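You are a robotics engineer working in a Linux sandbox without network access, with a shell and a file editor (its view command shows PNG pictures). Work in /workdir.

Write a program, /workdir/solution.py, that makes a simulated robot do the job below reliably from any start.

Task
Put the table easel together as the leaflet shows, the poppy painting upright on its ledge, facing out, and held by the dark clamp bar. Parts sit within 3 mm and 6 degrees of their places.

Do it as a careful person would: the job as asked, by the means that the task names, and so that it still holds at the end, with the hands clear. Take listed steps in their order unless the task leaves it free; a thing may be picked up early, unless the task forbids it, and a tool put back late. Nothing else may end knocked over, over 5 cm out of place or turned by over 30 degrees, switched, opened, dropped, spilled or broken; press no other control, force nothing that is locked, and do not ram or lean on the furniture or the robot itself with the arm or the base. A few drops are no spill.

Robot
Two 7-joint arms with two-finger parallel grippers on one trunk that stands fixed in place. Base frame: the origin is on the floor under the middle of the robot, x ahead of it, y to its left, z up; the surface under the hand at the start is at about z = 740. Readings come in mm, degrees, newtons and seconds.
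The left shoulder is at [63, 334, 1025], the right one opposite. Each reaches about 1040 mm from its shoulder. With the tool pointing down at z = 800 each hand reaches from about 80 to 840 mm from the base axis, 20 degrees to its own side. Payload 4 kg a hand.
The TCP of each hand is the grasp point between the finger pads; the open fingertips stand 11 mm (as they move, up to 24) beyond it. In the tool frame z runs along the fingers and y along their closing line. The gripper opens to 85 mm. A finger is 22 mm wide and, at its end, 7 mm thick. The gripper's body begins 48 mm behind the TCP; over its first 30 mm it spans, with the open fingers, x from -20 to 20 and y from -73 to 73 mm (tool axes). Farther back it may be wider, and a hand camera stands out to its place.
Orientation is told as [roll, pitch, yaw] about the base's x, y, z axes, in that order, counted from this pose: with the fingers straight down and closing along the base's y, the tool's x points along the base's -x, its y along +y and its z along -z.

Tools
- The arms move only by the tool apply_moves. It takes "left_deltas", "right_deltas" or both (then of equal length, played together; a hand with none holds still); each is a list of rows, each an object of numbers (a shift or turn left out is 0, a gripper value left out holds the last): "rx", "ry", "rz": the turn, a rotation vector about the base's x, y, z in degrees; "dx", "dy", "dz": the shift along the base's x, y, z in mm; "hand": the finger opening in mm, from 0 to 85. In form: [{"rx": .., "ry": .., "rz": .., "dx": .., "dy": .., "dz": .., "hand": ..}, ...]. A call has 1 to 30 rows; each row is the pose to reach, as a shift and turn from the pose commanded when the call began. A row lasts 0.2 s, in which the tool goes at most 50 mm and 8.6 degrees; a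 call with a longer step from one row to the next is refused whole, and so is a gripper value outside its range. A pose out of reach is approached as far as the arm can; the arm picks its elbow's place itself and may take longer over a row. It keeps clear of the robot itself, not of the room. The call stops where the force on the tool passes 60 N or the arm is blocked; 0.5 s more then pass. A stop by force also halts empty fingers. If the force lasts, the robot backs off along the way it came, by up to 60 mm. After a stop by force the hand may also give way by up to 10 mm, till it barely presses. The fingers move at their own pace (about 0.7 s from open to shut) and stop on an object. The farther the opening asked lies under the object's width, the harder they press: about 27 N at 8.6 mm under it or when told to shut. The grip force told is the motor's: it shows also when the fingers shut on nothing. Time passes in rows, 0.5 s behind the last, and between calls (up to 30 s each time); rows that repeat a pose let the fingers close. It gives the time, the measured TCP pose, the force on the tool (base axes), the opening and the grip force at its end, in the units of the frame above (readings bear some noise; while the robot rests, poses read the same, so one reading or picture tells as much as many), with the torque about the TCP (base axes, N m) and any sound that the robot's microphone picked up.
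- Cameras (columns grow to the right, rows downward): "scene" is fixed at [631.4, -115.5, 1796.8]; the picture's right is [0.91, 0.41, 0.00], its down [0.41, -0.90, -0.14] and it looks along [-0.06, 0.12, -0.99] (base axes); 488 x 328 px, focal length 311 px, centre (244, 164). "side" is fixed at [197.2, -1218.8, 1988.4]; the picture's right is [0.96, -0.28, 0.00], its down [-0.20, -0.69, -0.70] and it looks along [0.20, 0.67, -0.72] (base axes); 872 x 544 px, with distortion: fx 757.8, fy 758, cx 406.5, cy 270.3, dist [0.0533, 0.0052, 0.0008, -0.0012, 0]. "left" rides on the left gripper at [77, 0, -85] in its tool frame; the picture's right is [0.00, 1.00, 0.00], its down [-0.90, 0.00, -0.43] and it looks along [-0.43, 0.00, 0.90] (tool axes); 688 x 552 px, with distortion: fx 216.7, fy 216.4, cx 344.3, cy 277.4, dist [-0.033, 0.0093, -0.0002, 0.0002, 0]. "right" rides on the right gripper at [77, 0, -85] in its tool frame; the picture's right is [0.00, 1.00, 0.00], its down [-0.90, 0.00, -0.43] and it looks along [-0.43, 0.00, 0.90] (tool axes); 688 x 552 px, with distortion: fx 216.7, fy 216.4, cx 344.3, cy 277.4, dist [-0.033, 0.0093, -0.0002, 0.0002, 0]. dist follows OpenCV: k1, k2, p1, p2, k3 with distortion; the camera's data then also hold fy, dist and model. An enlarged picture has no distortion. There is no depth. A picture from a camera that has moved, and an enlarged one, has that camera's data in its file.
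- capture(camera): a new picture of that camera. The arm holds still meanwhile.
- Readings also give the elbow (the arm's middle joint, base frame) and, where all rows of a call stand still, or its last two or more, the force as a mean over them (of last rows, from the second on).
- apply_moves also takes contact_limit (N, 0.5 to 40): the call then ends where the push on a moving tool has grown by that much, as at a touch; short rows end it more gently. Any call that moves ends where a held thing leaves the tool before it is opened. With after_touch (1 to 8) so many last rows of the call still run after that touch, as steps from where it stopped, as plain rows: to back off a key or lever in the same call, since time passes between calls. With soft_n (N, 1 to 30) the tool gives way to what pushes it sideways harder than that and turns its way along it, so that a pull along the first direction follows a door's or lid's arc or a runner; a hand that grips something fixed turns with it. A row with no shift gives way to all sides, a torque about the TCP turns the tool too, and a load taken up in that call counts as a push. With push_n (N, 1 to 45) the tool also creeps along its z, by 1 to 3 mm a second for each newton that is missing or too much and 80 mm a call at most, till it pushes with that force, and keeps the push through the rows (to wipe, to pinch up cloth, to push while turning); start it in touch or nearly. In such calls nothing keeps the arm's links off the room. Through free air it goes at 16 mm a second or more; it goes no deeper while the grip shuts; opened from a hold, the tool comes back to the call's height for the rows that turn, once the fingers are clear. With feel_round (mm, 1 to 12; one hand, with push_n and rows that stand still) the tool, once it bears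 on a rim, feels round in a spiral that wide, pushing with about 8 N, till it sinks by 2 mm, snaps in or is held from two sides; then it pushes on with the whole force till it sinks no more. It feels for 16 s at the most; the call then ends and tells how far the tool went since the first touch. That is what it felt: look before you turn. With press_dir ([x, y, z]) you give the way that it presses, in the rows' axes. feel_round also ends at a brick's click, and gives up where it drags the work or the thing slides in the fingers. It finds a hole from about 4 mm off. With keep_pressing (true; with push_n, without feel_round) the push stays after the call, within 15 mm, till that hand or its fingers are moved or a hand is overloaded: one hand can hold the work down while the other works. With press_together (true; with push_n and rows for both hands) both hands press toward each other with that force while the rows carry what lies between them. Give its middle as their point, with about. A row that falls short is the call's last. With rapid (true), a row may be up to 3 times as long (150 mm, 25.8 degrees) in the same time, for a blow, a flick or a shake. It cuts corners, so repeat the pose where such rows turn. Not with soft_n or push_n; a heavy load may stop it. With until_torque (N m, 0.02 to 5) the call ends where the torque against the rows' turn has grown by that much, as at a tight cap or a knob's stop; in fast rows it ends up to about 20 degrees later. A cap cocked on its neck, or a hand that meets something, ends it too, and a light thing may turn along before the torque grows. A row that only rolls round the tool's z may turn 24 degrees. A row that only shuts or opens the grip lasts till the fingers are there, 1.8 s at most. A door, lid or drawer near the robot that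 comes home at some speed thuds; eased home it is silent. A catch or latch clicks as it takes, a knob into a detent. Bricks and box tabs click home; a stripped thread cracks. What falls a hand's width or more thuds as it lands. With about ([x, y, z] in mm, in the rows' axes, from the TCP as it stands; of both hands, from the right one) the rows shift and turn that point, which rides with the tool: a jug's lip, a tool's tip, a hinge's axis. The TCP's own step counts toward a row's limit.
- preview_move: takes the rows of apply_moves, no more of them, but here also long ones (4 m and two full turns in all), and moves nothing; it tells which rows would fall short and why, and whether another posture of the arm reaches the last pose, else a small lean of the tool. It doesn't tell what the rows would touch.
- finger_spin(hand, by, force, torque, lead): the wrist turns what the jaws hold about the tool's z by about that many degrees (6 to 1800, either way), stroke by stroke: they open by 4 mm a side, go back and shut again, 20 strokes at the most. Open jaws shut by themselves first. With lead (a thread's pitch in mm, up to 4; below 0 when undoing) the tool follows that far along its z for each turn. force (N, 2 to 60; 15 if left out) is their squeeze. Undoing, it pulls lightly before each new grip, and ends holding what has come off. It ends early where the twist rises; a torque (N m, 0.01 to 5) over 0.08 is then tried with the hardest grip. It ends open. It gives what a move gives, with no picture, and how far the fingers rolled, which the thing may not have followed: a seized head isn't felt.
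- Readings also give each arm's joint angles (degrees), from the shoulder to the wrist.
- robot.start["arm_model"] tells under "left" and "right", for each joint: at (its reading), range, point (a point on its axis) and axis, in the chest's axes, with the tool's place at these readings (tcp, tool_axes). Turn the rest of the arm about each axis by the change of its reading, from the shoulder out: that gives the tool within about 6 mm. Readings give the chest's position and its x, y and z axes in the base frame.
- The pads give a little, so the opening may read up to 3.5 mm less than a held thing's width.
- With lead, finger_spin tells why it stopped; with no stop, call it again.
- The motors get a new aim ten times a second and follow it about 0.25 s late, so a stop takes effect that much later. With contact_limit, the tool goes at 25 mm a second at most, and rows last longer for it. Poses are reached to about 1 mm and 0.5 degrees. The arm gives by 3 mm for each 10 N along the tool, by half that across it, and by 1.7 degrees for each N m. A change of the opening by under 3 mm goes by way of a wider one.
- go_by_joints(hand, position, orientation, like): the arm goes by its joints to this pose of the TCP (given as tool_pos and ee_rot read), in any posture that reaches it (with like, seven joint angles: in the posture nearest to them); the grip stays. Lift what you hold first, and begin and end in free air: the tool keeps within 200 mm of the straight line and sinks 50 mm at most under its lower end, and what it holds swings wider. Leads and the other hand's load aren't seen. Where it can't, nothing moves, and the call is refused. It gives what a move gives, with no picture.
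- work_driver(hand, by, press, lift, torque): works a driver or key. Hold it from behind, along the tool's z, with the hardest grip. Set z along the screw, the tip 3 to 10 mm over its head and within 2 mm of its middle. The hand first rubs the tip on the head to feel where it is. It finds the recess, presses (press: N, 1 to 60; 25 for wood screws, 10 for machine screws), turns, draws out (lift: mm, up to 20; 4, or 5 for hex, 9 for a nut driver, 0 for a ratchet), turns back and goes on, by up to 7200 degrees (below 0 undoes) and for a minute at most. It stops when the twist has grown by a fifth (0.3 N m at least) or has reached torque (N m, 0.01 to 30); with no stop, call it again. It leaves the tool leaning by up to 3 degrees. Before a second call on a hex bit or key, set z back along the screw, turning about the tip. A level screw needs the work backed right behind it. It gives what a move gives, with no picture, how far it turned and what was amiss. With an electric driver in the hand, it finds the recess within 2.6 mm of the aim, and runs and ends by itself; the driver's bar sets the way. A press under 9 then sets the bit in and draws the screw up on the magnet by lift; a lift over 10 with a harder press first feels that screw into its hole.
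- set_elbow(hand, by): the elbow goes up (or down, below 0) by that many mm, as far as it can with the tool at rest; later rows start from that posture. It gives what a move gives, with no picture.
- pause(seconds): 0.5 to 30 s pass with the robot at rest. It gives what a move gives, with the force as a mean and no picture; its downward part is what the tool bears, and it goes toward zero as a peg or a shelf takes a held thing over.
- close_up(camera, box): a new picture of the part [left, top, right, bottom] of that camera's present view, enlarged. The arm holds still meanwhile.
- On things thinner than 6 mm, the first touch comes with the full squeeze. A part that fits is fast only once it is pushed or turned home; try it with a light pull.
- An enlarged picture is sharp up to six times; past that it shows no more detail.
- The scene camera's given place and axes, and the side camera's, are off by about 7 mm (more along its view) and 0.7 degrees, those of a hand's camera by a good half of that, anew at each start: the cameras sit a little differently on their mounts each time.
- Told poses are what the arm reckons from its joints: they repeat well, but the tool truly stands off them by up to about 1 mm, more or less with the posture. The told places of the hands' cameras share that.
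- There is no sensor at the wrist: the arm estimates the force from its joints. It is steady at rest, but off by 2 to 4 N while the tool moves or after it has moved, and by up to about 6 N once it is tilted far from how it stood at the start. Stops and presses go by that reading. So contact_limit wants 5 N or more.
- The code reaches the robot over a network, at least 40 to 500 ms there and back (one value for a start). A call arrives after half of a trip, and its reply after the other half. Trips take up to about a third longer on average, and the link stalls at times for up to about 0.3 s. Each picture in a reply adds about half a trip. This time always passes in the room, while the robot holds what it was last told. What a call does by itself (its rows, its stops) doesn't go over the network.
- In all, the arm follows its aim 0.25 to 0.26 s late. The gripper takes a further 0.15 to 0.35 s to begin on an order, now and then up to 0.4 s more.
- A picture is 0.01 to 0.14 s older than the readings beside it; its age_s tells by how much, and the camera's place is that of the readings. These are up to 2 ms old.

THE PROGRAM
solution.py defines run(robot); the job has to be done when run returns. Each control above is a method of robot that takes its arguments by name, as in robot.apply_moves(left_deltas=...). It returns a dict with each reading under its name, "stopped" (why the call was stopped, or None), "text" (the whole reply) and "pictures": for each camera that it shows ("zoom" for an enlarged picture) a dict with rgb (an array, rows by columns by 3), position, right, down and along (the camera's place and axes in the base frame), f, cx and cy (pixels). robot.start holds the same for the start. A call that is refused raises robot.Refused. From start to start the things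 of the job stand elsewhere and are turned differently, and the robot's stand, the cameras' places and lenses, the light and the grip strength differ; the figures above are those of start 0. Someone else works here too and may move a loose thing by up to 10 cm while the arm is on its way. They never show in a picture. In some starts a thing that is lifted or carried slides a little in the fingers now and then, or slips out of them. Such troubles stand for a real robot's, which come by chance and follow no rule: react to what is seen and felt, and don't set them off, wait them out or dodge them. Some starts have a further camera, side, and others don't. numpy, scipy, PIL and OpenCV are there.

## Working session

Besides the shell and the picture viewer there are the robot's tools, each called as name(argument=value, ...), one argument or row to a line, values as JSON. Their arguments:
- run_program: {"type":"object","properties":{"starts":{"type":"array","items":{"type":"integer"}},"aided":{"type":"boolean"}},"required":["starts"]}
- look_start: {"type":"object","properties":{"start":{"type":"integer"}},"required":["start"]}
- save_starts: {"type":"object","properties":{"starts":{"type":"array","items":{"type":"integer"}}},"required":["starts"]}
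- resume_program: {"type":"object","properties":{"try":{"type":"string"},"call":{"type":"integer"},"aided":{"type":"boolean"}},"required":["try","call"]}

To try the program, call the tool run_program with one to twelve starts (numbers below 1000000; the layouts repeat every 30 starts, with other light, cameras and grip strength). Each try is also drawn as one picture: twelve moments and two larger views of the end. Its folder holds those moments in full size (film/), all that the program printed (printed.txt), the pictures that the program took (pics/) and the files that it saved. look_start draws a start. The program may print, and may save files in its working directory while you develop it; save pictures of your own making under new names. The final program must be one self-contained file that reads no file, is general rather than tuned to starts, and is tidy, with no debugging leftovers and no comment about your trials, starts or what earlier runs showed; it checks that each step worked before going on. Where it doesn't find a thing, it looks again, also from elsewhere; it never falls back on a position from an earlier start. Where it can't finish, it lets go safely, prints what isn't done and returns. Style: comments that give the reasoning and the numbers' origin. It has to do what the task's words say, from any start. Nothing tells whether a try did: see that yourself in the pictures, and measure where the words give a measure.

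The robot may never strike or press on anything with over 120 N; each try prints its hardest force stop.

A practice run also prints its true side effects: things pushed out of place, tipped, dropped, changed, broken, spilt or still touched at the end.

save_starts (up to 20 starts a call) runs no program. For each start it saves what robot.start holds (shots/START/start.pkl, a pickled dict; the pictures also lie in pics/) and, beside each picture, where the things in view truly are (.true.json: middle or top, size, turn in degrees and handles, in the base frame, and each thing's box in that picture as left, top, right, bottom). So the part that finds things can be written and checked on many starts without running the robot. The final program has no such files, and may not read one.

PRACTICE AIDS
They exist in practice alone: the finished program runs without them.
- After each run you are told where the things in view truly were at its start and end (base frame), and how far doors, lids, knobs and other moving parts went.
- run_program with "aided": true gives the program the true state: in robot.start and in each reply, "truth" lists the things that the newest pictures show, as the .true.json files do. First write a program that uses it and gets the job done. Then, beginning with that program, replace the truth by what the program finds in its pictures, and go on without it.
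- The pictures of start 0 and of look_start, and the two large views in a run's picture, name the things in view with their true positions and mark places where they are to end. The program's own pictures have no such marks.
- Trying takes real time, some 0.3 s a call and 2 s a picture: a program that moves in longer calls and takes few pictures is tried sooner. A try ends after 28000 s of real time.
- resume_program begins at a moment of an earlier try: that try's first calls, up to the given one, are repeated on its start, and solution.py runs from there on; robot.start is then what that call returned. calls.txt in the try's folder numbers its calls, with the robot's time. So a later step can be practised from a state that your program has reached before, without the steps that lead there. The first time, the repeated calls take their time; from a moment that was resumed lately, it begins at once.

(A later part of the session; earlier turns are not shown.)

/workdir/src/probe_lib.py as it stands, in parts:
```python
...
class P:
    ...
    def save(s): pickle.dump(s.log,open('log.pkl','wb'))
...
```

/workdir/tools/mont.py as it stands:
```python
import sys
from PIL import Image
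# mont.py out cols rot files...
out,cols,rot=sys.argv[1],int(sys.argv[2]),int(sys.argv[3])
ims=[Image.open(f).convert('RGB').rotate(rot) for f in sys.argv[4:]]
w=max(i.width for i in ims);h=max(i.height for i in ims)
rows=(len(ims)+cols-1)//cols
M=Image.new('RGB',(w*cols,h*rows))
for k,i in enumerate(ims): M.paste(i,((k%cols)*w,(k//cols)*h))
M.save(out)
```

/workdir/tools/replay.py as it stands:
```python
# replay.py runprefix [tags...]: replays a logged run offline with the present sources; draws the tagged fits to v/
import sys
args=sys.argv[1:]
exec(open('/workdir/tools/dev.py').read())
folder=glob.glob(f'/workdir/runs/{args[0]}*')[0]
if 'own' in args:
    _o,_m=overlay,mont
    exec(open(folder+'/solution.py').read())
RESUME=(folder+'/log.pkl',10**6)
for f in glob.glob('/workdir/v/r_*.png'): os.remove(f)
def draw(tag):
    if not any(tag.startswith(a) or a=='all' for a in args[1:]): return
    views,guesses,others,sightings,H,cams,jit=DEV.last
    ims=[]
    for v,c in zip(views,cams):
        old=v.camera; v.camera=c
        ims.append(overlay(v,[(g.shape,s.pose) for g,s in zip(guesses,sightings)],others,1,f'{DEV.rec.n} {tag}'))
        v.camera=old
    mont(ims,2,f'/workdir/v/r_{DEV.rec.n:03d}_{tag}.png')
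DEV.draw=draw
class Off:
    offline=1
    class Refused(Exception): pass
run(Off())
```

```bash
cd /workdir && sed -n '/#80/,$p' runs/019*/dev.txt | sed 's/ J \[[^]]*\]//' | cut -c1-165 | head -120
```

```text
   #80 t=201.4 r apply [440.7, -405.3, 1088.2] [-0.2, 0.0, 134.8] F [2.1, -2.5, 0.8] o 85.0 0.1 
grasp left peg 3 28 1.6835374728210049 1.2632355257070778 0
   #81 t=233.9 l apply [465.2, 37.6, 837.5] [-0.2, -6.1, -91.8] F [-0.7, -0.6, 0.5] o 27.7 0.1 
peg [465.07  15.33 755.38] [-0.32 -0.03 -0.05] (1.0, 94) err [ 0.07 -0.67  0.38]
   #83 t=235.9 l apply [465.2, 34.3, 812.4] [-0.2, -6.4, -90.4] F [0.0, 0.6, 0.6] o 27.7 0.1 
   #84 t=238.4 l apply [465.6, 30.0, 777.5] [-0.1, -6.4, -90.4] F [1.6, -0.7, 0.4] o 27.7 0.1 {'contact_limit': 8}
   #85 t=240.2 l apply [465.6, 30.0, 777.6] [-0.1, -6.4, -90.4] F [1.8, -0.9, 0.5] o 14.0 26.6 
   #86 t=242.6 l apply [465.4, 29.7, 818.0] [-0.1, -6.4, -90.4] F [1.1, -0.2, 0.6] o 14.0 27.2 
   #87 t=249.4 l apply [561.4, 90.7, 832.7] [39.8, -4.4, -94.1] F [-0.9, 0.3, 1.7] o 14.0 27.0 
  moved peg [-0.18 -0.46 -0.77 -0.24  0.14 -0.55] peg [575.12  75.41 815.03] [ -0.3  -39.52  -0.77] (1.0, 36) err [ 0.12 -1.59  0.03]
  moved post [-0.47 -0.54 -0.1   0.42 -0.27  0.93] post [573.6   24.38 882.41] [ 0.37 -0.36  0.82] (1.0, 39) err [-1.4  -0.62  1.41]
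  rel [ 1.19 43.6  -0.43 -0.39  0.84 -1.63]
   #89 t=252.0 l apply [559.9, 70.1, 833.4] [40.1, -3.8, -92.9] F [-2.2, -0.1, 0.0] o 14.0 26.9 
  moved peg [ 0.36 -0.95 -0.69 -0.37  0.05 -0.17] peg [574.41  54.35 814.96] [  0.27 -39.81   0.16] (0.96, 38) err [ 0.41 -3.65 -0.04]
  moved post [-0.01 -0.28  0.3   0.07  0.15  0.29] post [573.94  23.95 882.71] [ 0.44 -0.21  1.11] (1.0, 28) err [-1.06 -1.05  1.71]
  rel [ 0.36 22.88 -0.8  -0.25  0.4  -0.87]
   #91 t=254.6 l apply [559.1, 61.0, 833.7] [40.6, -3.5, -91.9] F [-2.0, 3.3, -1.5] o 14.0 27.1 
  peck 0 [0. 0. 0.] [-0.   -3.86 -0.43  0.03 -0.11  0.17]
   #92 t=256.1 l apply [559.2, 44.5, 834.0] [40.6, -3.6, -92.0] F [-1.7, 1.7, -0.6] o 14.0 26.8 {'contact_limit': 10}
rel [ 0.07 -2.42 -0.12 -0.07 -0.11  0.07]
   #93 t=257.3 l apply [559.7, 44.1, 833.9] [40.6, -3.6, -91.9] F [-2.3, 0.6, 0.2] o 14.0 26.9 {'contact_limit': 5}
   #94 t=258.3 l apply [559.6, 44.2, 833.8] [40.6, -3.6, -91.9] F [-2.1, 0.4, -0.1] o 14.0 27.1 
  moved peg [ 0.32 -0.32 -0.28 -0.78 -0.   -0.56] peg [574.86  28.45 815.16] [ -0.15 -40.31   0.83] (1.0, 16) err [ 0.86 -3.55 -0.84]
  moved post [-0.13 -0.05 -0.    0.14 -0.31  0.05] post [573.12  23.58 882.7 ] [ 0.58 -0.52  1.16] (1.0, 6) err [-1.88 13.58  0.7 ]
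  rel [ 1.28 -2.81 -0.62 -0.99  0.21 -0.45]
   #96 t=261.2 l apply [559.9, 50.5, 834.6] [40.6, -3.6, -91.9] F [-0.8, 0.6, 1.1] o 14.0 26.8 {'contact_limit': 8}
  moved peg [-0.74  0.68  0.74 -0.36 -0.01 -0.56] peg [574.43  35.43 816.71] [ -0.69 -40.31   0.42] (1.0, 28) err [ 0.43 -2.57  0.71]
  moved post [ 0.08 -0.03  0.05  0.02  0.12  0.01] post [573.48  23.52 882.75] [ 0.6  -0.4   1.17] (1.0, 9) err [-0.52 12.52  1.75]
  rel [ 0.63  4.21  0.88 -1.37  0.08 -1.02]
   #98 t=264.2 l apply [559.3, 47.2, 834.5] [40.6, -3.4, -91.6] F [-2.6, 5.1, 3.1] o 14.0 26.6 {'contact_limit': 8}
   #99 t=265.4 l apply [558.9, 43.3, 833.7] [40.5, -3.4, -91.9] F [-2.3, 2.6, 0.0] o 14.0 26.5 {'contact_limit': 5}
   #100 t=266.4 l apply [559.3, 43.0, 833.9] [40.6, -3.5, -91.9] F [-2.0, 1.8, -0.4] o 14.0 27.1 
   #101 t=268.1 l apply [559.1, 43.1, 834.2] [40.6, -3.5, -91.9] F [-2.2, -0.4, 1.4] o 24.2 0.0 
   #102 t=270.5 l apply [520.1, 47.0, 879.6] [40.6, -3.5, -91.9] F [-1.6, 1.1, 1.2] o 24.2 0.0 
peg [572.05  32.21 813.86] [  0.63 -40.61   1.38] (0.2, 57) err [ -4.95 -51.79  58.86]
post [575.98  25.85 882.75] [-0.13  0.39  0.99] (0.1, 48) err [ 0.98 17.85  1.75]
DONE left peg 103 [-3.35 -0.49 -1.88  0.25 -1.    0.5 ]
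   #104 t=275.1 l apply [443.9, 404.5, 1089.1] [-0.1, -0.3, -135.1] F [-0.8, -1.1, -0.2] o 24.2 0.0 
   #105 t=277.4 l apply [443.9, 404.5, 1088.9] [-0.2, -0.3, -135.1] F [-0.4, -1.0, -0.3] o 85.0 0.0 
grasp right peg 3 28 1.7325828911760333 1.2632355257071168 0
   #106 t=281.1 r apply [465.1, -107.0, 837.1] [-0.1, -5.8, 91.1] F [1.8, -1.8, -0.9] o 28.5 0.1 
peg [465.07 -85.22 755.18] [   0.02    0.64 -179.94] (1.0, 96) err [0.07 0.78 0.18]
   #108 t=283.0 r apply [464.9, -103.6, 812.0] [0.1, -6.3, 90.3] F [1.0, -1.4, 0.0] o 28.5 0.1 
   #109 t=285.4 r apply [464.8, -100.6, 776.7] [0.1, -6.3, 90.3] F [-1.0, -4.1, 0.3] o 28.5 0.0 {'contact_limit': 8}
   #110 t=287.4 r apply [465.9, -100.2, 776.9] [0.1, -6.3, 89.8] F [1.7, -3.4, 0.7] o 14.0 26.6 
   #111 t=289.7 r apply [465.7, -100.3, 817.5] [0.1, -6.3, 89.8] F [2.8, -1.7, -1.0] o 14.0 27.1 
   #112 t=296.6 r apply [561.3, -161.4, 833.1] [-40.1, -4.4, 94.8] F [4.8, -1.7, 0.3] o 14.0 27.1 
  moved peg [-0.49 -0.4   0.79  0.42 -0.01 -0.15] peg [ 574.61 -146.81  817.07] [  61.29    0.75 -168.53] (1.0, 37) err [-0.39  0.19  1.07]
  moved post [-0.42  0.17  0.   -0.22 -0.45 -0.11] post [573.47 -95.55 883.1 ] [-0.36 -0.5   0.97] (0.21, 35) err [-1.53 16.45  2.1 ]
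  rel [  0.43 -43.85   0.91   0.58   0.54  -0.18]
   #114 t=299.2 r apply [560.5, -141.1, 831.9] [-40.7, -4.0, 95.0] F [4.5, -3.5, -2.8] o 14.0 26.6 
  moved peg [ -2.77  -6.11   3.42 -10.96  -0.17  -9.05] peg [ 571.19 -132.68  819.35] [-60.84  20.28 164.18] (1.0, 28) err [-2.81 -5.68  3.35]
  moved post [-0.5   0.4   0.03 -0.26  0.02 -0.09] post [573.02 -94.57 883.13] [-0.61 -0.48  0.88] (0.21, 28) err [-0.98 14.43  1.13]
  rel [ -2.51 -30.4    3.14 -10.48  -0.31  -8.96]
   REFUSED apply_moves row 1 steps farther than a row can; nothing moved
Traceback (most recent call last):
  File "solution.py", line 1256, in run
    try: _run(rec)
         ~~~~^^^^^
  File "solution.py", line 1197, in run
    w.put_in(step)
    ~~~~~~~~^^^^^^
  File "solution.py", line 1162, in put_in
    allowance = self.ease_in(hand, step, rim)
  File "solution.py", line 1137, in ease_in
    hand.play(back + [moved(step.short_of_seat(rim + mm), allowance + aside) @ inv(hand.hold)
    ~~~~~~~~~^^^^^^^^^^^^^^^^^^^^^^^^^^^^^^^^^^^^^^^^^^^^^^^^^^^^^^^^^^^^^^^^^^^^^^^^^^^^^^^^
  File "solution.py", line 600, in play
    reply = self.robot.apply_moves(**{f"{self.name}_deltas": rows}, **options)
  File "solution.py", line 1240, in call
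    if isinstance(r, str): print('   REFUSED', name, r); raise s.Refused(r)
                                                         ^^^^^^^^^^^^^^^^^^
Refused: row 1 steps farther than a row can; nothing moved
cpu 47 real 107
```

```bash
cd /workdir && python3 tools/replay.py 019 measure verify pick > /tmp/o.txt; python3 tools/mont.py v/a.png 2 0 v/r_082* v/r_088* v/r_090* v/r_095* && python3 -c "
from PIL import Image
im=Image.open('v/a.png');w,h=im.size
M=Image.new('RGB',(w//2,h));M.paste(im.crop((0,0,w//4,h)),(0,0));M.paste(im.crop((w//2,0,3*w//4,h)),(w//4,0));M.save('v/a.png')"
```

```text
(no output)
```

View /workdir/v/a.png

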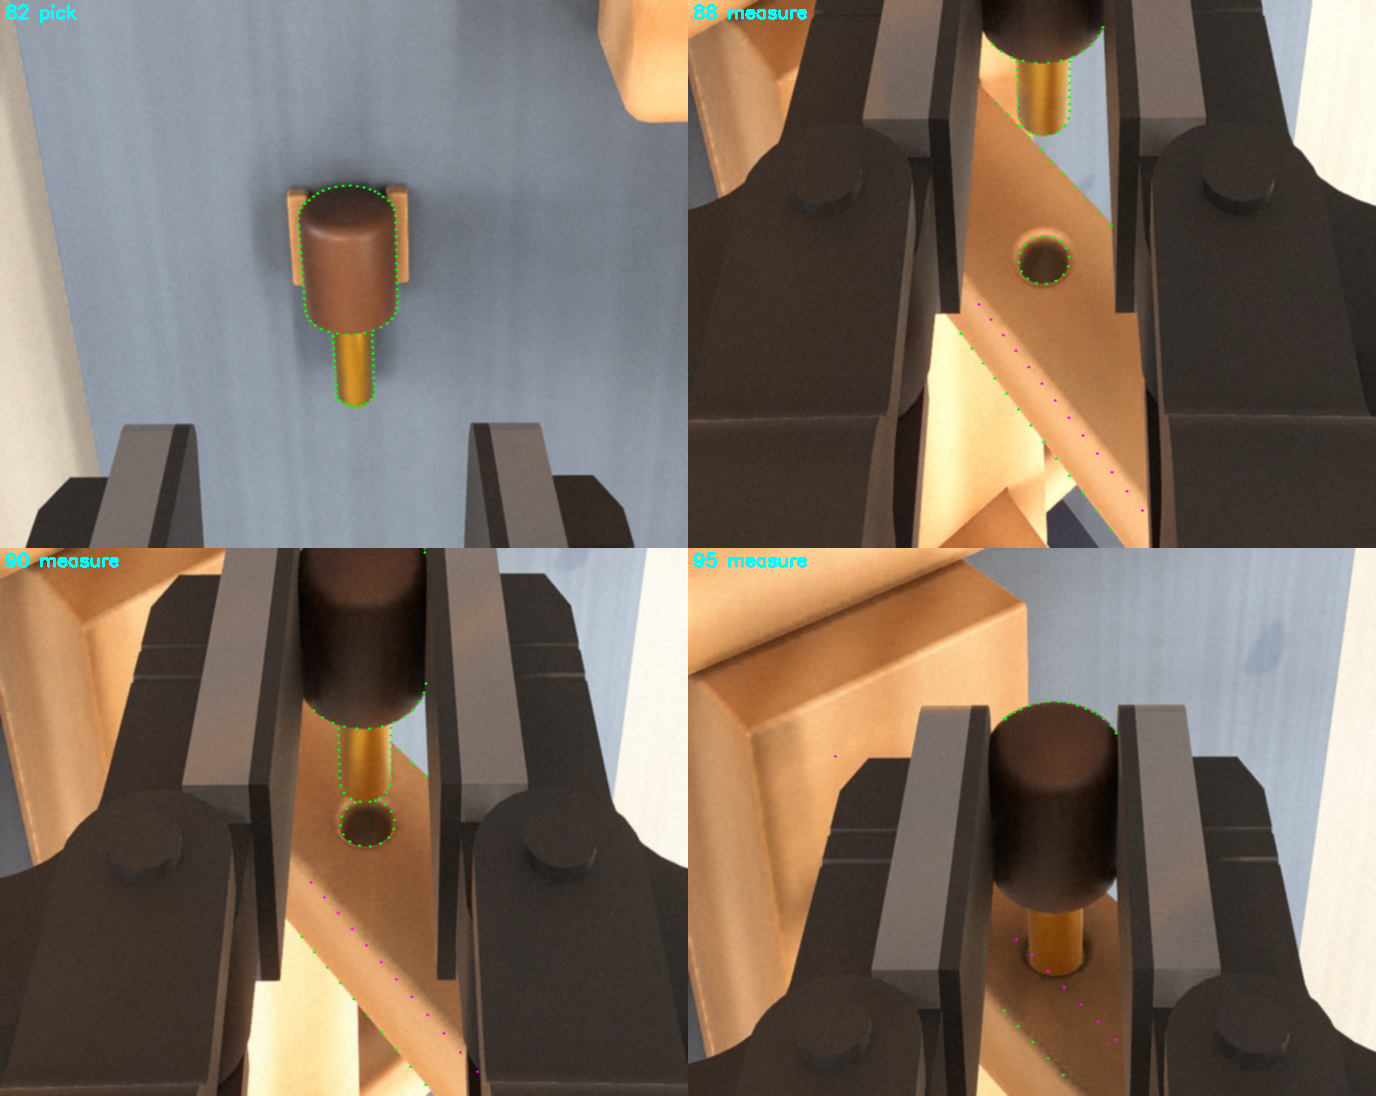

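```bash
cd /workdir && ls -la . src tools runs && wc -l src/* tools/*
```

```text
.:
total 100
drwxr-xr-x  9 agent agent  4096 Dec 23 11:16 .
drwxr-xr-x 22 root  root   4096 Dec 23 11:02 ..
drwxr-xr-x  2 agent agent  4096 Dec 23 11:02 pics
drwxr-xr-x 19 agent agent  4096 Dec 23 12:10 runs
drwxr-xr-x 32 agent agent  4096 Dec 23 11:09 shots
-rw-r--r--  1 agent agent 63173 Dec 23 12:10 solution.py
drwxr-xr-x  2 agent agent  4096 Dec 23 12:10 src
drwxr-xr-x  3 agent agent  4096 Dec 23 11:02 start0
drwxr-xr-x  2 agent agent  4096 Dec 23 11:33 tools
drwxr-xr-x  2 agent agent  4096 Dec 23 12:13 v

runs:
total 76
drwxr-xr-x 19 agent agent 4096 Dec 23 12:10 .
drwxr-xr-x  9 agent agent 4096 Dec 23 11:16 ..
drwxr-xr-x  4 agent agent 4096 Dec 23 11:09 003_start0
drwxr-xr-x  4 agent agent 4096 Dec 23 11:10 004_start0
drwxr-xr-x  4 agent agent 4096 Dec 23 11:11 005_start0
drwxr-xr-x  4 agent agent 4096 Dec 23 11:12 006_start0
drwxr-xr-x  4 agent agent 4096 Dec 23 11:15 007_start3
drwxr-xr-x  4 agent agent 4096 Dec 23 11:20 008_start3
drwxr-xr-x  4 agent agent 4096 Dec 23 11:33 009_start0
drwxr-xr-x  4 agent agent 4096 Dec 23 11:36 010_start0
drwxr-xr-x  4 agent agent 4096 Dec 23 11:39 011_start0
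drwxr-xr-x  4 agent agent 4096 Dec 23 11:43 012_start0
drwxr-xr-x  4 agent agent 4096 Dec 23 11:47 013_start0
drwxr-xr-x  4 agent agent 4096 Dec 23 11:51 014_start0
drwxr-xr-x  4 agent agent 4096 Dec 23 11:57 015_start0
drwxr-xr-x  4 agent agent 4096 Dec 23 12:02 016_start0
drwxr-xr-x  4 agent agent 4096 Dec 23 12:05 017_start0
drwxr-xr-x  3 agent agent 4096 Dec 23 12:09 018_start0
drwxr-xr-x  4 agent agent 4096 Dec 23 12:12 019_start0

src:
total 96
drwxr-xr-x 2 agent agent  4096 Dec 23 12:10 .
drwxr-xr-x 9 agent agent  4096 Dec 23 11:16 ..
-rw-r--r-- 1 agent agent  1955 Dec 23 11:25 a_geom.py
-rw-r--r-- 1 agent agent  8438 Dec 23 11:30 b_shapes.py
-rw-r--r-- 1 agent agent 14346 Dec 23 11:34 c_vision.py
-rw-r--r-- 1 agent agent  3890 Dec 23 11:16 d_kin.py
-rw-r--r-- 1 agent agent  3452 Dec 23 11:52 dev_rec.py
-rw-r--r-- 1 agent agent  5245 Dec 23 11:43 e_hand.py
-rw-r--r-- 1 agent agent  6875 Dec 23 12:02 f_bench.py
-rw-r--r-- 1 agent agent  5158 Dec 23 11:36 g_survey.py
-rw-r--r-- 1 agent agent  6745 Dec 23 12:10 h_steps.py
-rw-r--r-- 1 agent agent  7020 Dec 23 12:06 i_work.py
-rw-r--r-- 1 agent agent  4518 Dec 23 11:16 probe_lib.py

tools:
total 32
drwxr-xr-x 2 agent agent 4096 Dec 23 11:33 .
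drwxr-xr-x 9 agent agent 4096 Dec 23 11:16 ..
-rw-r--r-- 1 agent agent  558 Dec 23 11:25 build.py
-rw-r--r-- 1 agent agent 1263 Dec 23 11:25 dev.py
-rw-r--r-- 1 agent agent 3004 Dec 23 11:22 meas.py
-rw-r--r-- 1 agent agent  389 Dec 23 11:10 mont.py
-rw-r--r-- 1 agent agent  907 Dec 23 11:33 replay.py
-rw-r--r-- 1 agent agent  470 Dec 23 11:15 show.py
   77 src/a_geom.py
  150 src/b_shapes.py
  254 src/c_vision.py
   74 src/d_kin.py
   63 src/dev_rec.py
  107 src/e_hand.py
  132 src/f_bench.py
   91 src/g_survey.py
  171 src/h_steps.py
  141 src/i_work.py
   78 src/probe_lib.py
   10 tools/build.py
   23 tools/dev.py
   48 tools/meas.py
   10 tools/mont.py
   24 tools/replay.py
    8 tools/show.py
 1461 total
```

```bash
cd /workdir && cat src/a_geom.py src/b_shapes.py
```

```text
import collections
import functools
import itertools

import cv2
import numpy as np
from scipy.spatial import ConvexHull
from scipy.spatial.transform import Rotation

# ---------------------------------------------------------------------------
# Poses: 4x4 matrices in mm; angles in degrees
# ---------------------------------------------------------------------------


def unit(v):
    v = np.asarray(v, float)
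    return v / np.maximum(np.linalg.norm(v, axis=-1, keepdims=True), 1e-12)


def pose(axes=np.eye(3), at=(0, 0, 0)):
    T = np.eye(4)
    T[:3, :3], T[:3, 3] = axes, at
    return T


def shift(x=0.0, y=0.0, z=0.0):
    return pose(at=(x, y, z))


def turn(x=0.0, y=0.0, z=0.0):
    """The turn by a rotation vector."""
    return pose(Rotation.from_rotvec([x, y, z], degrees=True).as_matrix())


def inv(T):
    return pose(T[:3, :3].T, -T[:3, :3].T @ T[:3, 3])


def apply(T, points):
    return np.asarray(points, float) @ T[:3, :3].T + T[:3, 3]


def rotvec(R):
    return Rotation.from_matrix(R).as_rotvec(degrees=True)


def gap(A, B):
    """Shift and rotation vector (base axes) that lead from pose A to pose B."""
    return np.r_[B[:3, 3] - A[:3, 3], rotvec(B[:3, :3] @ A[:3, :3].T)]


def apart(A, B):
    """Distance and angle between two poses."""
    g = gap(A, B)
    return np.linalg.norm(g[:3]), np.linalg.norm(g[3:])


def moved(A, g):
    """The inverse of gap()."""
    return pose(turn(*g[3:])[:3, :3] @ A[:3, :3], A[:3, 3] + g[:3])


def between(A, B, mm, degrees):
    """Poses from A (left out) to B, in equal steps no longer than given."""
    dist, angle = apart(A, B)
    n = int(max(1, np.ceil(dist / mm), np.ceil(angle / degrees)))
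    g = gap(A, B)
    return [moved(A, g * i / n) for i in range(1, n + 1)]


def through(poses, mm, degrees):
    return [T for A, B in zip(poses, poses[1:]) for T in between(A, B, mm, degrees)]


DOWN = pose(np.diag([-1.0, 1.0, -1.0]))  # the tool at roll = pitch = yaw = 0


# ---------------------------------------------------------------------------
# Shapes: unions of convex solids, for fitting pictures and for keeping clear
# ---------------------------------------------------------------------------

# The hand camera on its mount as told (tool frame; its x right, y down, z ahead).
MOUNT = shift(77, 0, -84.6) @ turn(y=-25.46) @ turn(z=90)


def box(x0, x1, y0, y1, z0, z1):
    return np.array(list(itertools.product((x0, x1), (y0, y1), (z0, z1))), float)


def prism(outline, y0, y1):
    """An (x, z) outline drawn out along y."""
    return np.array([(x, y, z) for x, z in outline for y in (y0, y1)], float)


def circle(radius, x=0.0, z=0.0, sides=16):
    return [(x + radius * np.cos(a), z + radius * np.sin(a)) for a in np.arange(sides) * 2 * np.pi / sides]


class Shape:
    """Solids (each given by its corners), and the rims of holes: (corners, outward normal of the face)."""

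    def __init__(self, solids, rims=(), spacing=2.5, rounding=0.0):
        self.solids, self.rims, self.planes = solids, rims, []
        self.corners = np.vstack(solids)
        self.middle = (self.corners.min(0) + self.corners.max(0)) / 2
        self.radius = np.linalg.norm(self.corners - self.middle, axis=1).max()
        edges = []  # two ends, the normals of the two faces, the solid's number, the edge's radius
        for k, (corners, radius) in enumerate(zip(solids, np.broadcast_to(rounding, len(solids)))):
            planes = np.unique(ConvexHull(corners).equations.round(5) + 0.0, axis=0)
            self.planes.append(planes)
            on = np.abs(corners @ planes[:, :3].T + planes[:, 3]) < 0.02
            for i, j in zip(*np.nonzero(np.triu(on.T.astype(int) @ on == 2, 1))):
                edges.append((*corners[on[:, i] & on[:, j]], planes[i, :3], planes[j, :3], k, radius))
        for corners, normal in rims:
            for a, b in zip(corners, np.roll(corners, 1, 0)):
                edges.append((a, b, normal, unit(corners.mean(0) - (a + b) / 2), -1, 0.0))
        rows = []
        for number, (a, b, n1, n2, k, radius) in enumerate(edges):
            count = max(1, round(np.linalg.norm(b - a) / (spacing if k >= 0 else 1.5)))
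            t = (np.arange(count)[:, None] + 0.5) / count
            rows.append(np.c_[a + t * (b - a), np.tile(np.r_[unit(b - a), n1, n2, k, radius, number], (count, 1))])
        rows = np.vstack(rows)
        self.cloud = rows[:, :3]
        # Where two solids meet there is no edge to be seen.
        for k, planes in enumerate(self.planes):
            inside = (rows[:, :3] @ planes[:, :3].T + planes[:, 3]).max(1) < 0.05
            rows = rows[~inside | (rows[:, 12] == k) | (rows[:, 12] < 0)]
        self.points, self.tangents, self.normal1, self.normal2 = (rows[:, i:i + 3] for i in (0, 3, 6, 9))
        self.is_rim, self.rounding, self.edge = rows[:, 12] < 0, rows[:, 13], rows[:, 14].astype(int)

    def distance(self, points):
        """How far points lie outside (a lower bound; below 0 inside)."""
        return np.min([(planes[:, :3] @ points.T + planes[:, 3:]).max(0) for planes in self.planes], 0)

    def hides(self, points, eye, grown=0.0):
        """Which points it hides from the eye."""
        hidden = np.zeros(len(points), bool)
        for planes in self.planes:
            at_eye = (planes[:, :3] @ eye + planes[:, 3] - grown)[:, None]
            if at_eye.max() < 0:  # the camera's own housing
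                continue
            at_point = planes[:, :3] @ points.T + planes[:, 3:] - grown
            slope = at_eye - at_point
            cut = -at_point / np.where(np.abs(slope) < 1e-9, 1e-9, slope)
            enter = np.where(slope <= -1e-9, cut, 0).max(0).clip(0, None)
            leave = np.where(slope > -1e-9, cut, 1).min(0).clip(None, 1)
            hidden |= enter < leave
        return hidden


def clearance(a, A, b, B, far=30.0):
    """The room between shape a at pose A and shape b at pose B; no more than far."""
    room = far
    for one, other, T in ((a, b, inv(B) @ A), (b, a, inv(A) @ B)):
        low, high = other.corners.min(0) - far, other.corners.max(0) + far
        corners = apply(T, one.corners)
        if (corners.max(0) < low).any() or (corners.min(0) > high).any():
            return far
        points = apply(T, one.cloud)
        points = points[((points > low) & (points < high)).all(1)]
        if len(points):
            room = min(room, other.distance(points).min())
    return room


def mortises(half_x, half_y, *faces):
    """The rims of the two rectangular holes for the posts, on faces given as (z, +1 or -1)."""
    return [(np.array([(i * half_x, y + j * half_y, z) for i, j in ((-1, -1), (1, -1), (1, 1), (-1, 1))]),
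             np.array([0.0, 0.0, way])) for y in (-POST_Y, POST_Y) for z, way in faces]


# The kit, as measured in calibrated close-ups. Each part's axes are those of the finished easel:
# x to its back, y to the robot's left, z up. The bars have their origin under the middle between
# their two holes, a post in its foot, a peg where head and shaft meet.
POST_Y = 60.0
HOLE_Z = 62.0  # a post's peg hole, above its foot
BASE = Shape([box(-20, 20, -90, 90, 0, 38), box(-75, 75, 90, 112, 0, 26), box(-75, 75, -112, -90, 0, 26)],
             mortises(10.3, 7.3, (38, 1)), rounding=[0.5, 2, 2])
POST = Shape([prism([(-10, 0), (10, 0), (10, 225), (6, 240), (-6, 240), (-10, 225)], -7, 7),
              prism([(-6, 240), (6, 240), (6, 251), (2.5, 258), (-2.5, 258), (-6, 251)], -4, 4)],
             [(prism(circle(3.3, z=HOLE_Z), 7 * way, 0)[::2], np.array([0.0, way, 0.0])) for way in (-1, 1)],
             rounding=0.8)
PEG = Shape([np.vstack([prism(circle(7), 0, 16.5), prism(circle(5.5), 18, 0)[::2]]),
             np.vstack([prism(circle(3), -16.7, 0), prism(circle(1.8), -18, 0)[::2]])], spacing=1.2)
LEDGE = Shape([box(-47, 16, -105, 105, 0, 14), box(-28, 16, -80, 80, 14, 28),
               prism([(-47, 14), (-42, 14), (-42, 21), (-44, 25), (-47, 25)], -105, 105)],
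              mortises(10.6, 7.6, (28, 1), (0, -1)), rounding=0.5)
CLAMP = Shape([box(-28, 16, -85, 85, 0, 22), box(-28, -24, -30, 30, -7, 0)],
              mortises(10.7, 7.7, (22, 1), (0, -1)), rounding=0.5)
RAIL = Shape([box(-12, 12, -80, 80, 0, 14)], mortises(6.5, 4.5, (14, 1), (0, -1)), rounding=0.5)
PAINTING = Shape([box(-5, 5, -90, 90, 0, 120)])
# The drawing board, from the middle of its top: the plate, four battens, the painting's stand, the pegs' cradles.
BOARD = Shape([box(-150, 150, -400, 400, -8, 0)]
              + [box(-125, end, y - 5, y + 5, 0, 8) for y, end in ((320, 100), (190, 100), (-190, -15), (-310, -15))]
              + [box(x, x + 7, -300, -180, 0, 14) for x in (32.5, 50.5)]
              + [box(x, x + 3, y, y + 16, 0, 3) for x in (-114, -99) for y in (-68, 52)], spacing=5)
# Only to keep clear of, also from the board's top: the table, and the room behind the board in which
# the leaflet leans back (265 mm high, at 54 degrees).
TABLE = Shape([box(-400, 700, -800, 800, -60, -8)], spacing=200)
LEAFLET = Shape([prism([(160, -8), (352, 257), (480, -8)], -360, 360)], spacing=15)


def fingertip(opening):
    """How far the fingertips stand beyond the TCP: they swing on 57 mm links, from 11 mm when open."""
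    return np.sqrt(57.15 ** 2 - (opening / 2 - 4.9) ** 2) - 33


@functools.lru_cache(None)
def hand_shape(opening):
    """The gripper with its camera and wrist, in the tool frame."""
    y, tip = opening / 2, fingertip(opening)
    knuckle = (57 + 0.13 * opening, -61 - 0.2 * opening)

    def link(outline, width):  # a (y, z) outline drawn out along x
        return prism(outline, -width / 2, width / 2)[:, [1, 0, 2]]

    finger = [box(-11, 11, y, y + 7, tip - 38, tip), box(-8, 8, y + 7, y + 12, tip - 40, tip - 7),
              link([(y + 2, tip - 38), (y + 14, tip - 38), (y + 32, tip - 48), knuckle,
                    (knuckle[0] - 3, knuckle[1] - 8), (30, -86)], 28),
              link([(y + 2, tip - 52), (y + 14, tip - 58), (20, -84), (6, -78)], 39)]
    wrist = prism(circle(40, sides=8), -310, -95)[:, [0, 2, 1]]
    camera = apply(MOUNT, box(-20, 20, -15, 15, -25, 4))
    return Shape(finger + [solid * (1, -1, 1) for solid in finger]
                 + [link([(-16, -48), (16, -48), (38, -76), (38, -95), (-38, -95), (-38, -76)], 32), wrist, camera,
                    box(30, 75, -46, 46, -165, -126), box(30, 75, -8, 8, -126, -98), box(-56, -30, -16, 16, -124, -84)], spacing=5)
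```

```bash
cd /workdir && cat src/c_vision.py
```

```text
# ---------------------------------------------------------------------------
# Seeing: shapes are fitted to the edges in the hand cameras' pictures
# ---------------------------------------------------------------------------

MOUNT_DOUBT = [4] * 3 + [0.8] * 3  # how far a camera sits off its told place
POSTURE_DOUBT = [0.3] * 3 + [0.07] * 3  # how far the arm's reckoning changes from posture to posture

# What is known of a thing beforehand: its pose, with six deviations (own axes) about a pivot.
Guess = collections.namedtuple("Guess", "shape pose doubt pivot")
# What the pictures say: its pose, the share of its outline that they bear out, and the samples in view.
Sighting = collections.namedtuple("Sighting", "pose support samples")


class View:
    """One picture by a hand's camera; blockers are the hands' (shape, pose) when it was taken."""

    def __init__(self, picture, hand, blockers):
        self.f, self.centre = picture["f"], np.array([picture["cx"], picture["cy"]]) - 0.5
        rgb = np.asarray(picture["rgb"])
        if "dist" in picture:
            ideal = np.array([[self.f, 0, self.centre[0]], [0, self.f, self.centre[1]], [0, 0, 1]])
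            lens = ideal.copy()
            lens[1, 1] = picture["fy"]
            rgb = cv2.undistort(rgb, lens, np.asarray(picture["dist"], float), None, ideal)
        self.rgb = cv2.GaussianBlur(rgb.astype(np.float32), (0, 0), 0.7)
        self.size = np.array(rgb.shape[1::-1])
        # The camera's axes are told more finely than the tool's angles.
        axes = Rotation.from_matrix(np.c_[picture["right"], picture["down"], picture["along"]]).as_matrix()
        self.tool = pose(axes @ MOUNT[:3, :3].T, hand.at[:3, 3])
        self.hand, self.blockers, self.jitter = hand, blockers, np.zeros(6)
        self.place()

    def place(self):
        self.camera = moved(self.tool @ self.hand.mount, self.jitter)

    def project(self, points):
        """Pixel positions and depths."""
        local = apply(inv(self.camera), points)
        return local[..., :2] / np.maximum(local[..., 2:], 1) * self.f + self.centre, local[..., 2]

    def contains(self, pixels, depth):
        return (depth > 30) & ((pixels > 4) & (pixels < self.size - 5)).all(-1)

    def colours(self, pixels):
        return cv2.remap(self.rgb, pixels.astype(np.float32), None, cv2.INTER_LINEAR, borderMode=cv2.BORDER_REPLICATE)


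def visible_edges(view, shape, T, others):
    """The edge samples that should show: their numbers, their places on the shape, and which are outlines."""
    eye = apply(inv(T), view.camera[:3, 3])
    sight = unit(eye - shape.points)
    facing1, facing2 = (sight * shape.normal1).sum(1), (sight * shape.normal2).sum(1)
    bend = (shape.normal1 * shape.normal2).sum(1)
    outline = facing1 * facing2 <= 0
    crease = (np.minimum(facing1, facing2) > 0.12) & (bend < 0.6)
    which = np.nonzero(np.where(shape.is_rim, facing1 > 0.25, outline | crease)
                       & (np.abs((sight * shape.tangents).sum(1)) < 0.985)
                       & view.contains(*view.project(apply(T, shape.points))))[0]
    which = which[~shape.hides(shape.points[which], eye, -0.15)]
    for things, grown in ((others, -0.15), (view.blockers, 1.0)):
        for other, O in things:
            rel = inv(O) @ T
            which = which[~other.hides(apply(rel, shape.points[which]), apply(rel, eye), grown)]
    # A rounded edge shows inside the sharp one: at the tangent if an outline, else mid-way round.
    middle = (shape.normal1 + shape.normal2)[which]
    across = unit(np.cross(sight[which], shape.tangents[which]))
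    across *= np.sign((across * middle).sum(1, keepdims=True))
    out = np.where(outline[which, None], across, unit(middle))
    points = shape.points[which] + shape.rounding[which, None] * (out - middle / (1 + bend[which, None]))
    return which, points, (outline | shape.is_rim)[which]


class Trace:
    """A shape's edges in one view, with the colour steps found across each, within reach mm."""

    def __init__(self, view, shape, T, others, reach):
        self.view = view
        which, self.points, self.outline = visible_edges(view, shape, T, others)
        if not len(which):
            return
        pixels, depth = view.project(apply(T, self.points))
        along = unit(view.project(apply(T, self.points + shape.tangents[which]))[0] - pixels)
        self.normal = along[:, ::-1] * (1, -1)
        self.scale = view.f / depth  # pixels a mm
        span = int(np.clip(reach * np.median(self.scale), 3, 90)) + 2
        steps = np.arange(-span, span + 1)
        line = pixels[:, None] + steps[:, None] * self.normal[:, None]
        profile = sum(view.colours(line + k * along[:, None]) for k in (-1.5, 0, 1.5)) / 3
        slope = np.linalg.norm(profile[:, 2:] - profile[:, :-2], axis=2) / 2
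        before, here, after = slope[:, :-2], slope[:, 1:-1], slope[:, 2:]
        # Steps count by contrast, so that edges in the shade weigh as much as lit ones.
        contrast = here / (profile[:, 2:-2].mean(2) + 60)
        peaks = np.where((here >= before) & (here > after), contrast, 0)
        best = np.argsort(-peaks, axis=1)[:, :5]
        fine = steps[2:-2] + 0.5 * (before - after) / np.minimum(before - 2 * here + after, -1e-6)
        self.found = np.take_along_axis(fine, best, 1) + (pixels * self.normal).sum(1, keepdims=True)
        self.strength = np.clip((np.take_along_axis(peaks, best, 1) - 0.02) / 0.06, 0, 1)
        # The samples of one edge share their errors: a long edge counts by the root of its length.
        edge = shape.edge[which]
        self.weight = np.where(self.outline, 1.0, 0.25) / np.sqrt(np.bincount(edge)[edge])

    def match(self, T, width):
        """Each sample's best step: how far off it is (pixels) and how well it agrees (0 to 1)."""
        pixels, _ = self.view.project(apply(T, self.points))
        miss = self.found - (pixels * self.normal).sum(1, keepdims=True)
        agree = self.strength / (1 + (miss / np.hypot(width * self.scale, 1.0)[:, None]) ** 2) ** 2
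        best = agree.argmax(1)[:, None]
        return np.take_along_axis(miss, best, 1)[:, 0], np.take_along_axis(agree, best, 1)[:, 0]


def fit(views, guesses, others, reach, calibrated=()):
    """Fits the guessed things, up to reach mm off, to the views; others only hide them.

    Robust least squares over the things' poses, a small shift of each view and the camera
    mounts of the hands that are to be calibrated. Gives a Sighting for each guess.
    """
    poses = [guess.pose for guess in guesses]
    blocks = np.arange(6 * (len(guesses) + len(views) + len(calibrated))).reshape(-1, 6)
    mounts = {hand: len(guesses) + len(views) + k for k, hand in enumerate(calibrated)}
    rad = np.pi / 180
    for width in [w for w in (16, 8, 4, 2) if w <= reach] + [1.0, 0.5]:
        placed = [(guess.shape, T) for guess, T in zip(guesses, poses)]
        traces = [(i, len(guesses) + v, Trace(view, *placed[i], others + placed[:i] + placed[i + 1:], 1.5 * width + 0.5))
                  for i in range(len(guesses)) for v, view in enumerate(views)]
        traces = [entry for entry in traces if len(entry[2].points)]
        for _ in range(4):
            H, b = np.zeros((blocks.size, blocks.size)), np.zeros(blocks.size)
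            priors = [(gap(T @ shift(*guess.pivot), guess.pose @ shift(*guess.pivot)), guess.doubt, guess.pose[:3, :3])
                      for guess, T in zip(guesses, poses)]
            priors += [(-view.jitter, POSTURE_DOUBT, np.eye(3)) for view in views]
            priors += [(gap(hand.mount, MOUNT), MOUNT_DOUBT, np.eye(3)) for hand in calibrated]
            for index, (miss, doubt, axes) in zip(blocks, priors):
                J = np.kron(np.eye(2), axes.T) / np.asarray(doubt, float)[:, None]
                H[np.ix_(index, index)] += J.T @ J
                b[index] += J.T @ J @ miss
            for i, v, trace in traces:
                camera, tool_axes = trace.view.camera, trace.view.tool[:3, :3]
                miss, agree = trace.match(poses[i], width)
                points = apply(poses[i], trace.points)
                local = apply(inv(camera), points)
                slope = np.c_[trace.normal, -(trace.normal * local[:, :2]).sum(1) / local[:, 2]]
                slope = slope * trace.scale[:, None] @ camera[:3, :3].T  # pixels a mm, base axes
                swing = np.cross(camera[:3, 3] - points, slope) * rad
                J = np.hstack([slope, np.cross(points - apply(poses[i], guesses[i].pivot), slope) * rad, -slope, swing])
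                index = blocks[[i, v]].ravel()
                if trace.view.hand in mounts:
                    J = np.hstack([J, -slope @ tool_axes, swing @ tool_axes])
                    index = np.r_[index, blocks[mounts[trace.view.hand]]]
                weight = trace.weight * agree / (0.7 ** 2 + (0.3 * width * trace.scale) ** 2)
                H[np.ix_(index, index)] += J.T @ (J * weight[:, None])
                b[index] += J.T @ (weight * miss)
            step = np.linalg.solve(H, b).reshape(-1, 6)
            poses = [moved(T @ shift(*guess.pivot), g) @ inv(shift(*guess.pivot))
                     for guess, T, g in zip(guesses, poses, step)]
            for hand, k in mounts.items():
                hand.mount = moved(hand.mount, step[k])
            for view, g in zip(views, step[len(guesses):]):
                view.jitter = view.jitter + g
                view.place()
    sightings = []
    for i, T in enumerate(poses):
        borne_out, total, samples = 0.0, 1e-9, 0
        for trace in (trace for k, _, trace in traces if k == i):
            weight = trace.weight * trace.outline
            borne_out += weight @ (trace.match(T, 1.0)[1] > 0.2)
            total, samples = total + weight.sum(), samples + trace.outline.sum()
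        sightings.append(Sighting(T, borne_out / total, samples))
    DEV.fitted(views, guesses, others, sightings, H)  #DEV
    for view in views:
        view.jitter = np.zeros(6)
        view.place()
    return sightings


def edge_maps(view, blur, known):
    """For eight directions of an edge's normal: how strong a colour step lies within blur pixels.

    Steps that the known things account for are left out.
    """
    explained = np.zeros(view.rgb.shape[:2], np.uint8)
    for shape, T in known:
        which, points, _ = visible_edges(view, shape, T, [thing for thing in known if thing[1] is not T])
        ends = [view.project(apply(T, points + way * shape.tangents[which]))[0] for way in (-2, 2)]
        cv2.polylines(explained, np.stack(ends, 1).round().astype(np.int32), False, 1, 3)
    dx, dy = (cv2.Sobel(view.rgb, cv2.CV_32F, *order, scale=1 / 8) for order in ((1, 0), (0, 1)))
    light = view.rgb.mean(2) + 60
    maps = []
    for angle in np.arange(8) * np.pi / 8:
        across = np.linalg.norm(dx * np.cos(angle) + dy * np.sin(angle), axis=2)
        along = np.linalg.norm(dy * np.cos(angle) - dx * np.sin(angle), axis=2)
        strength = np.clip(((across - 1.5 * along) / light - 0.02) / 0.08, 0, 1).astype(np.float32)
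        strength[explained > 0] = 0
        spread = cv2.dilate(strength, cv2.getStructuringElement(cv2.MORPH_ELLIPSE, (2 * int(blur / 2) + 1,) * 2))
        maps.append(cv2.GaussianBlur(spread, (0, 0), blur / 2))
    return np.array(maps)


def wooden(rgb):
    """Wood, even dark or overexposed, is a quarter redder than blue; the table and the board are not."""
    return rgb[..., 0] > 1.22 * rgb[..., 2] + 4


def likely_poses(views, shape, stance, area, known, count):
    """Coarse search for a shape that rests on one side (stance) in a level area (its corners), at any yaw.

    Compares the edges of its upper faces with the first view's on a grid; the best places then
    slide along that view's rays, and all the views choose their height.
    """
    upward = np.maximum(shape.normal1 @ stance[2, :3], shape.normal2 @ stance[2, :3])
    sideways = np.minimum(shape.normal1 @ stance[2, :3], shape.normal2 @ stance[2, :3])
    which = np.nonzero((upward > 0.1) & (sideways < 0.1))[0]
    which = which[::max(1, len(which) // 60)]
    corners = apply(stance, shape.corners)
    low, high = corners.min(0), corners.max(0)
    top = np.r_[(low + high)[:2] / 2, high[2]]
    points, tangents = apply(stance, shape.points[which]) - top, shape.tangents[which] @ stance[:3, :3].T
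    pitch = np.clip(shape.radius / 20, 2.5, 10)
    maps = [edge_maps(view, max(1.5, 0.8 * pitch * view.f / view.project(area.mean(0))[1]), known) for view in views]

    def look_up(view, spots):
        pixels, depth = view.project(spots)
        return np.clip(pixels.round().astype(int), 0, view.size - 1), view.contains(pixels, depth)

    def score(v, spots, yaw):
        view, R = views[v], turn(z=yaw)
        samples = spots[:, None] + apply(R, points)
        pixels, inside = look_up(view, samples)
        ahead = view.project(samples + apply(R, tangents))[0] - view.project(samples)[0]
        way = np.round(np.arctan2(ahead[..., 0], -ahead[..., 1]) * 8 / np.pi).astype(int) % 8
        return np.where(inside, maps[v][way, pixels[..., 1], pixels[..., 0]], 0.15).mean(1)

    xs, ys = (np.arange(area[:, k].min(), area[:, k].max(), pitch) for k in (0, 1))
    spots = np.array([(x, y, area[0, 2] + high[2] - low[2]) for x in xs for y in ys])
    pixels, keep = look_up(views[0], spots)
    if shape is not PAINTING:
        keep &= wooden(views[0].rgb[pixels[:, 1], pixels[:, 0]])
    spots = spots[keep]
    if not len(spots):
        return []
    yaws = np.arange(0, 360, 5 if shape.radius > 50 else 15)
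    scores = np.array([score(0, spots, yaw) for yaw in yaws])
    found = []
    while len(found) < 6 * count and scores.max() > 0.15:
        y, s = np.unravel_index(scores.argmax(), scores.shape)
        scores[np.ix_(np.abs((yaws - yaws[y] + 180) % 360 - 180) <= 2 * yaws[1],
                      np.linalg.norm(spots - spots[s], axis=1) < 2.5 * pitch)] = 0
        ray = views[0].camera[:3, 3] - spots[s]
        rises = np.arange(-12, 41, 3.0)
        slid = spots[s] + rises[:, None] * ray / ray[2]
        joint = np.mean([score(v, slid, yaws[y]) for v in range(len(views))], 0) - np.abs(rises) / 1000
        found.append((joint.max(), shift(*slid[joint.argmax()]) @ turn(z=yaws[y]) @ shift(*-top) @ stance))
    return sorted(found, key=lambda entry: -entry[0])[:count]
```

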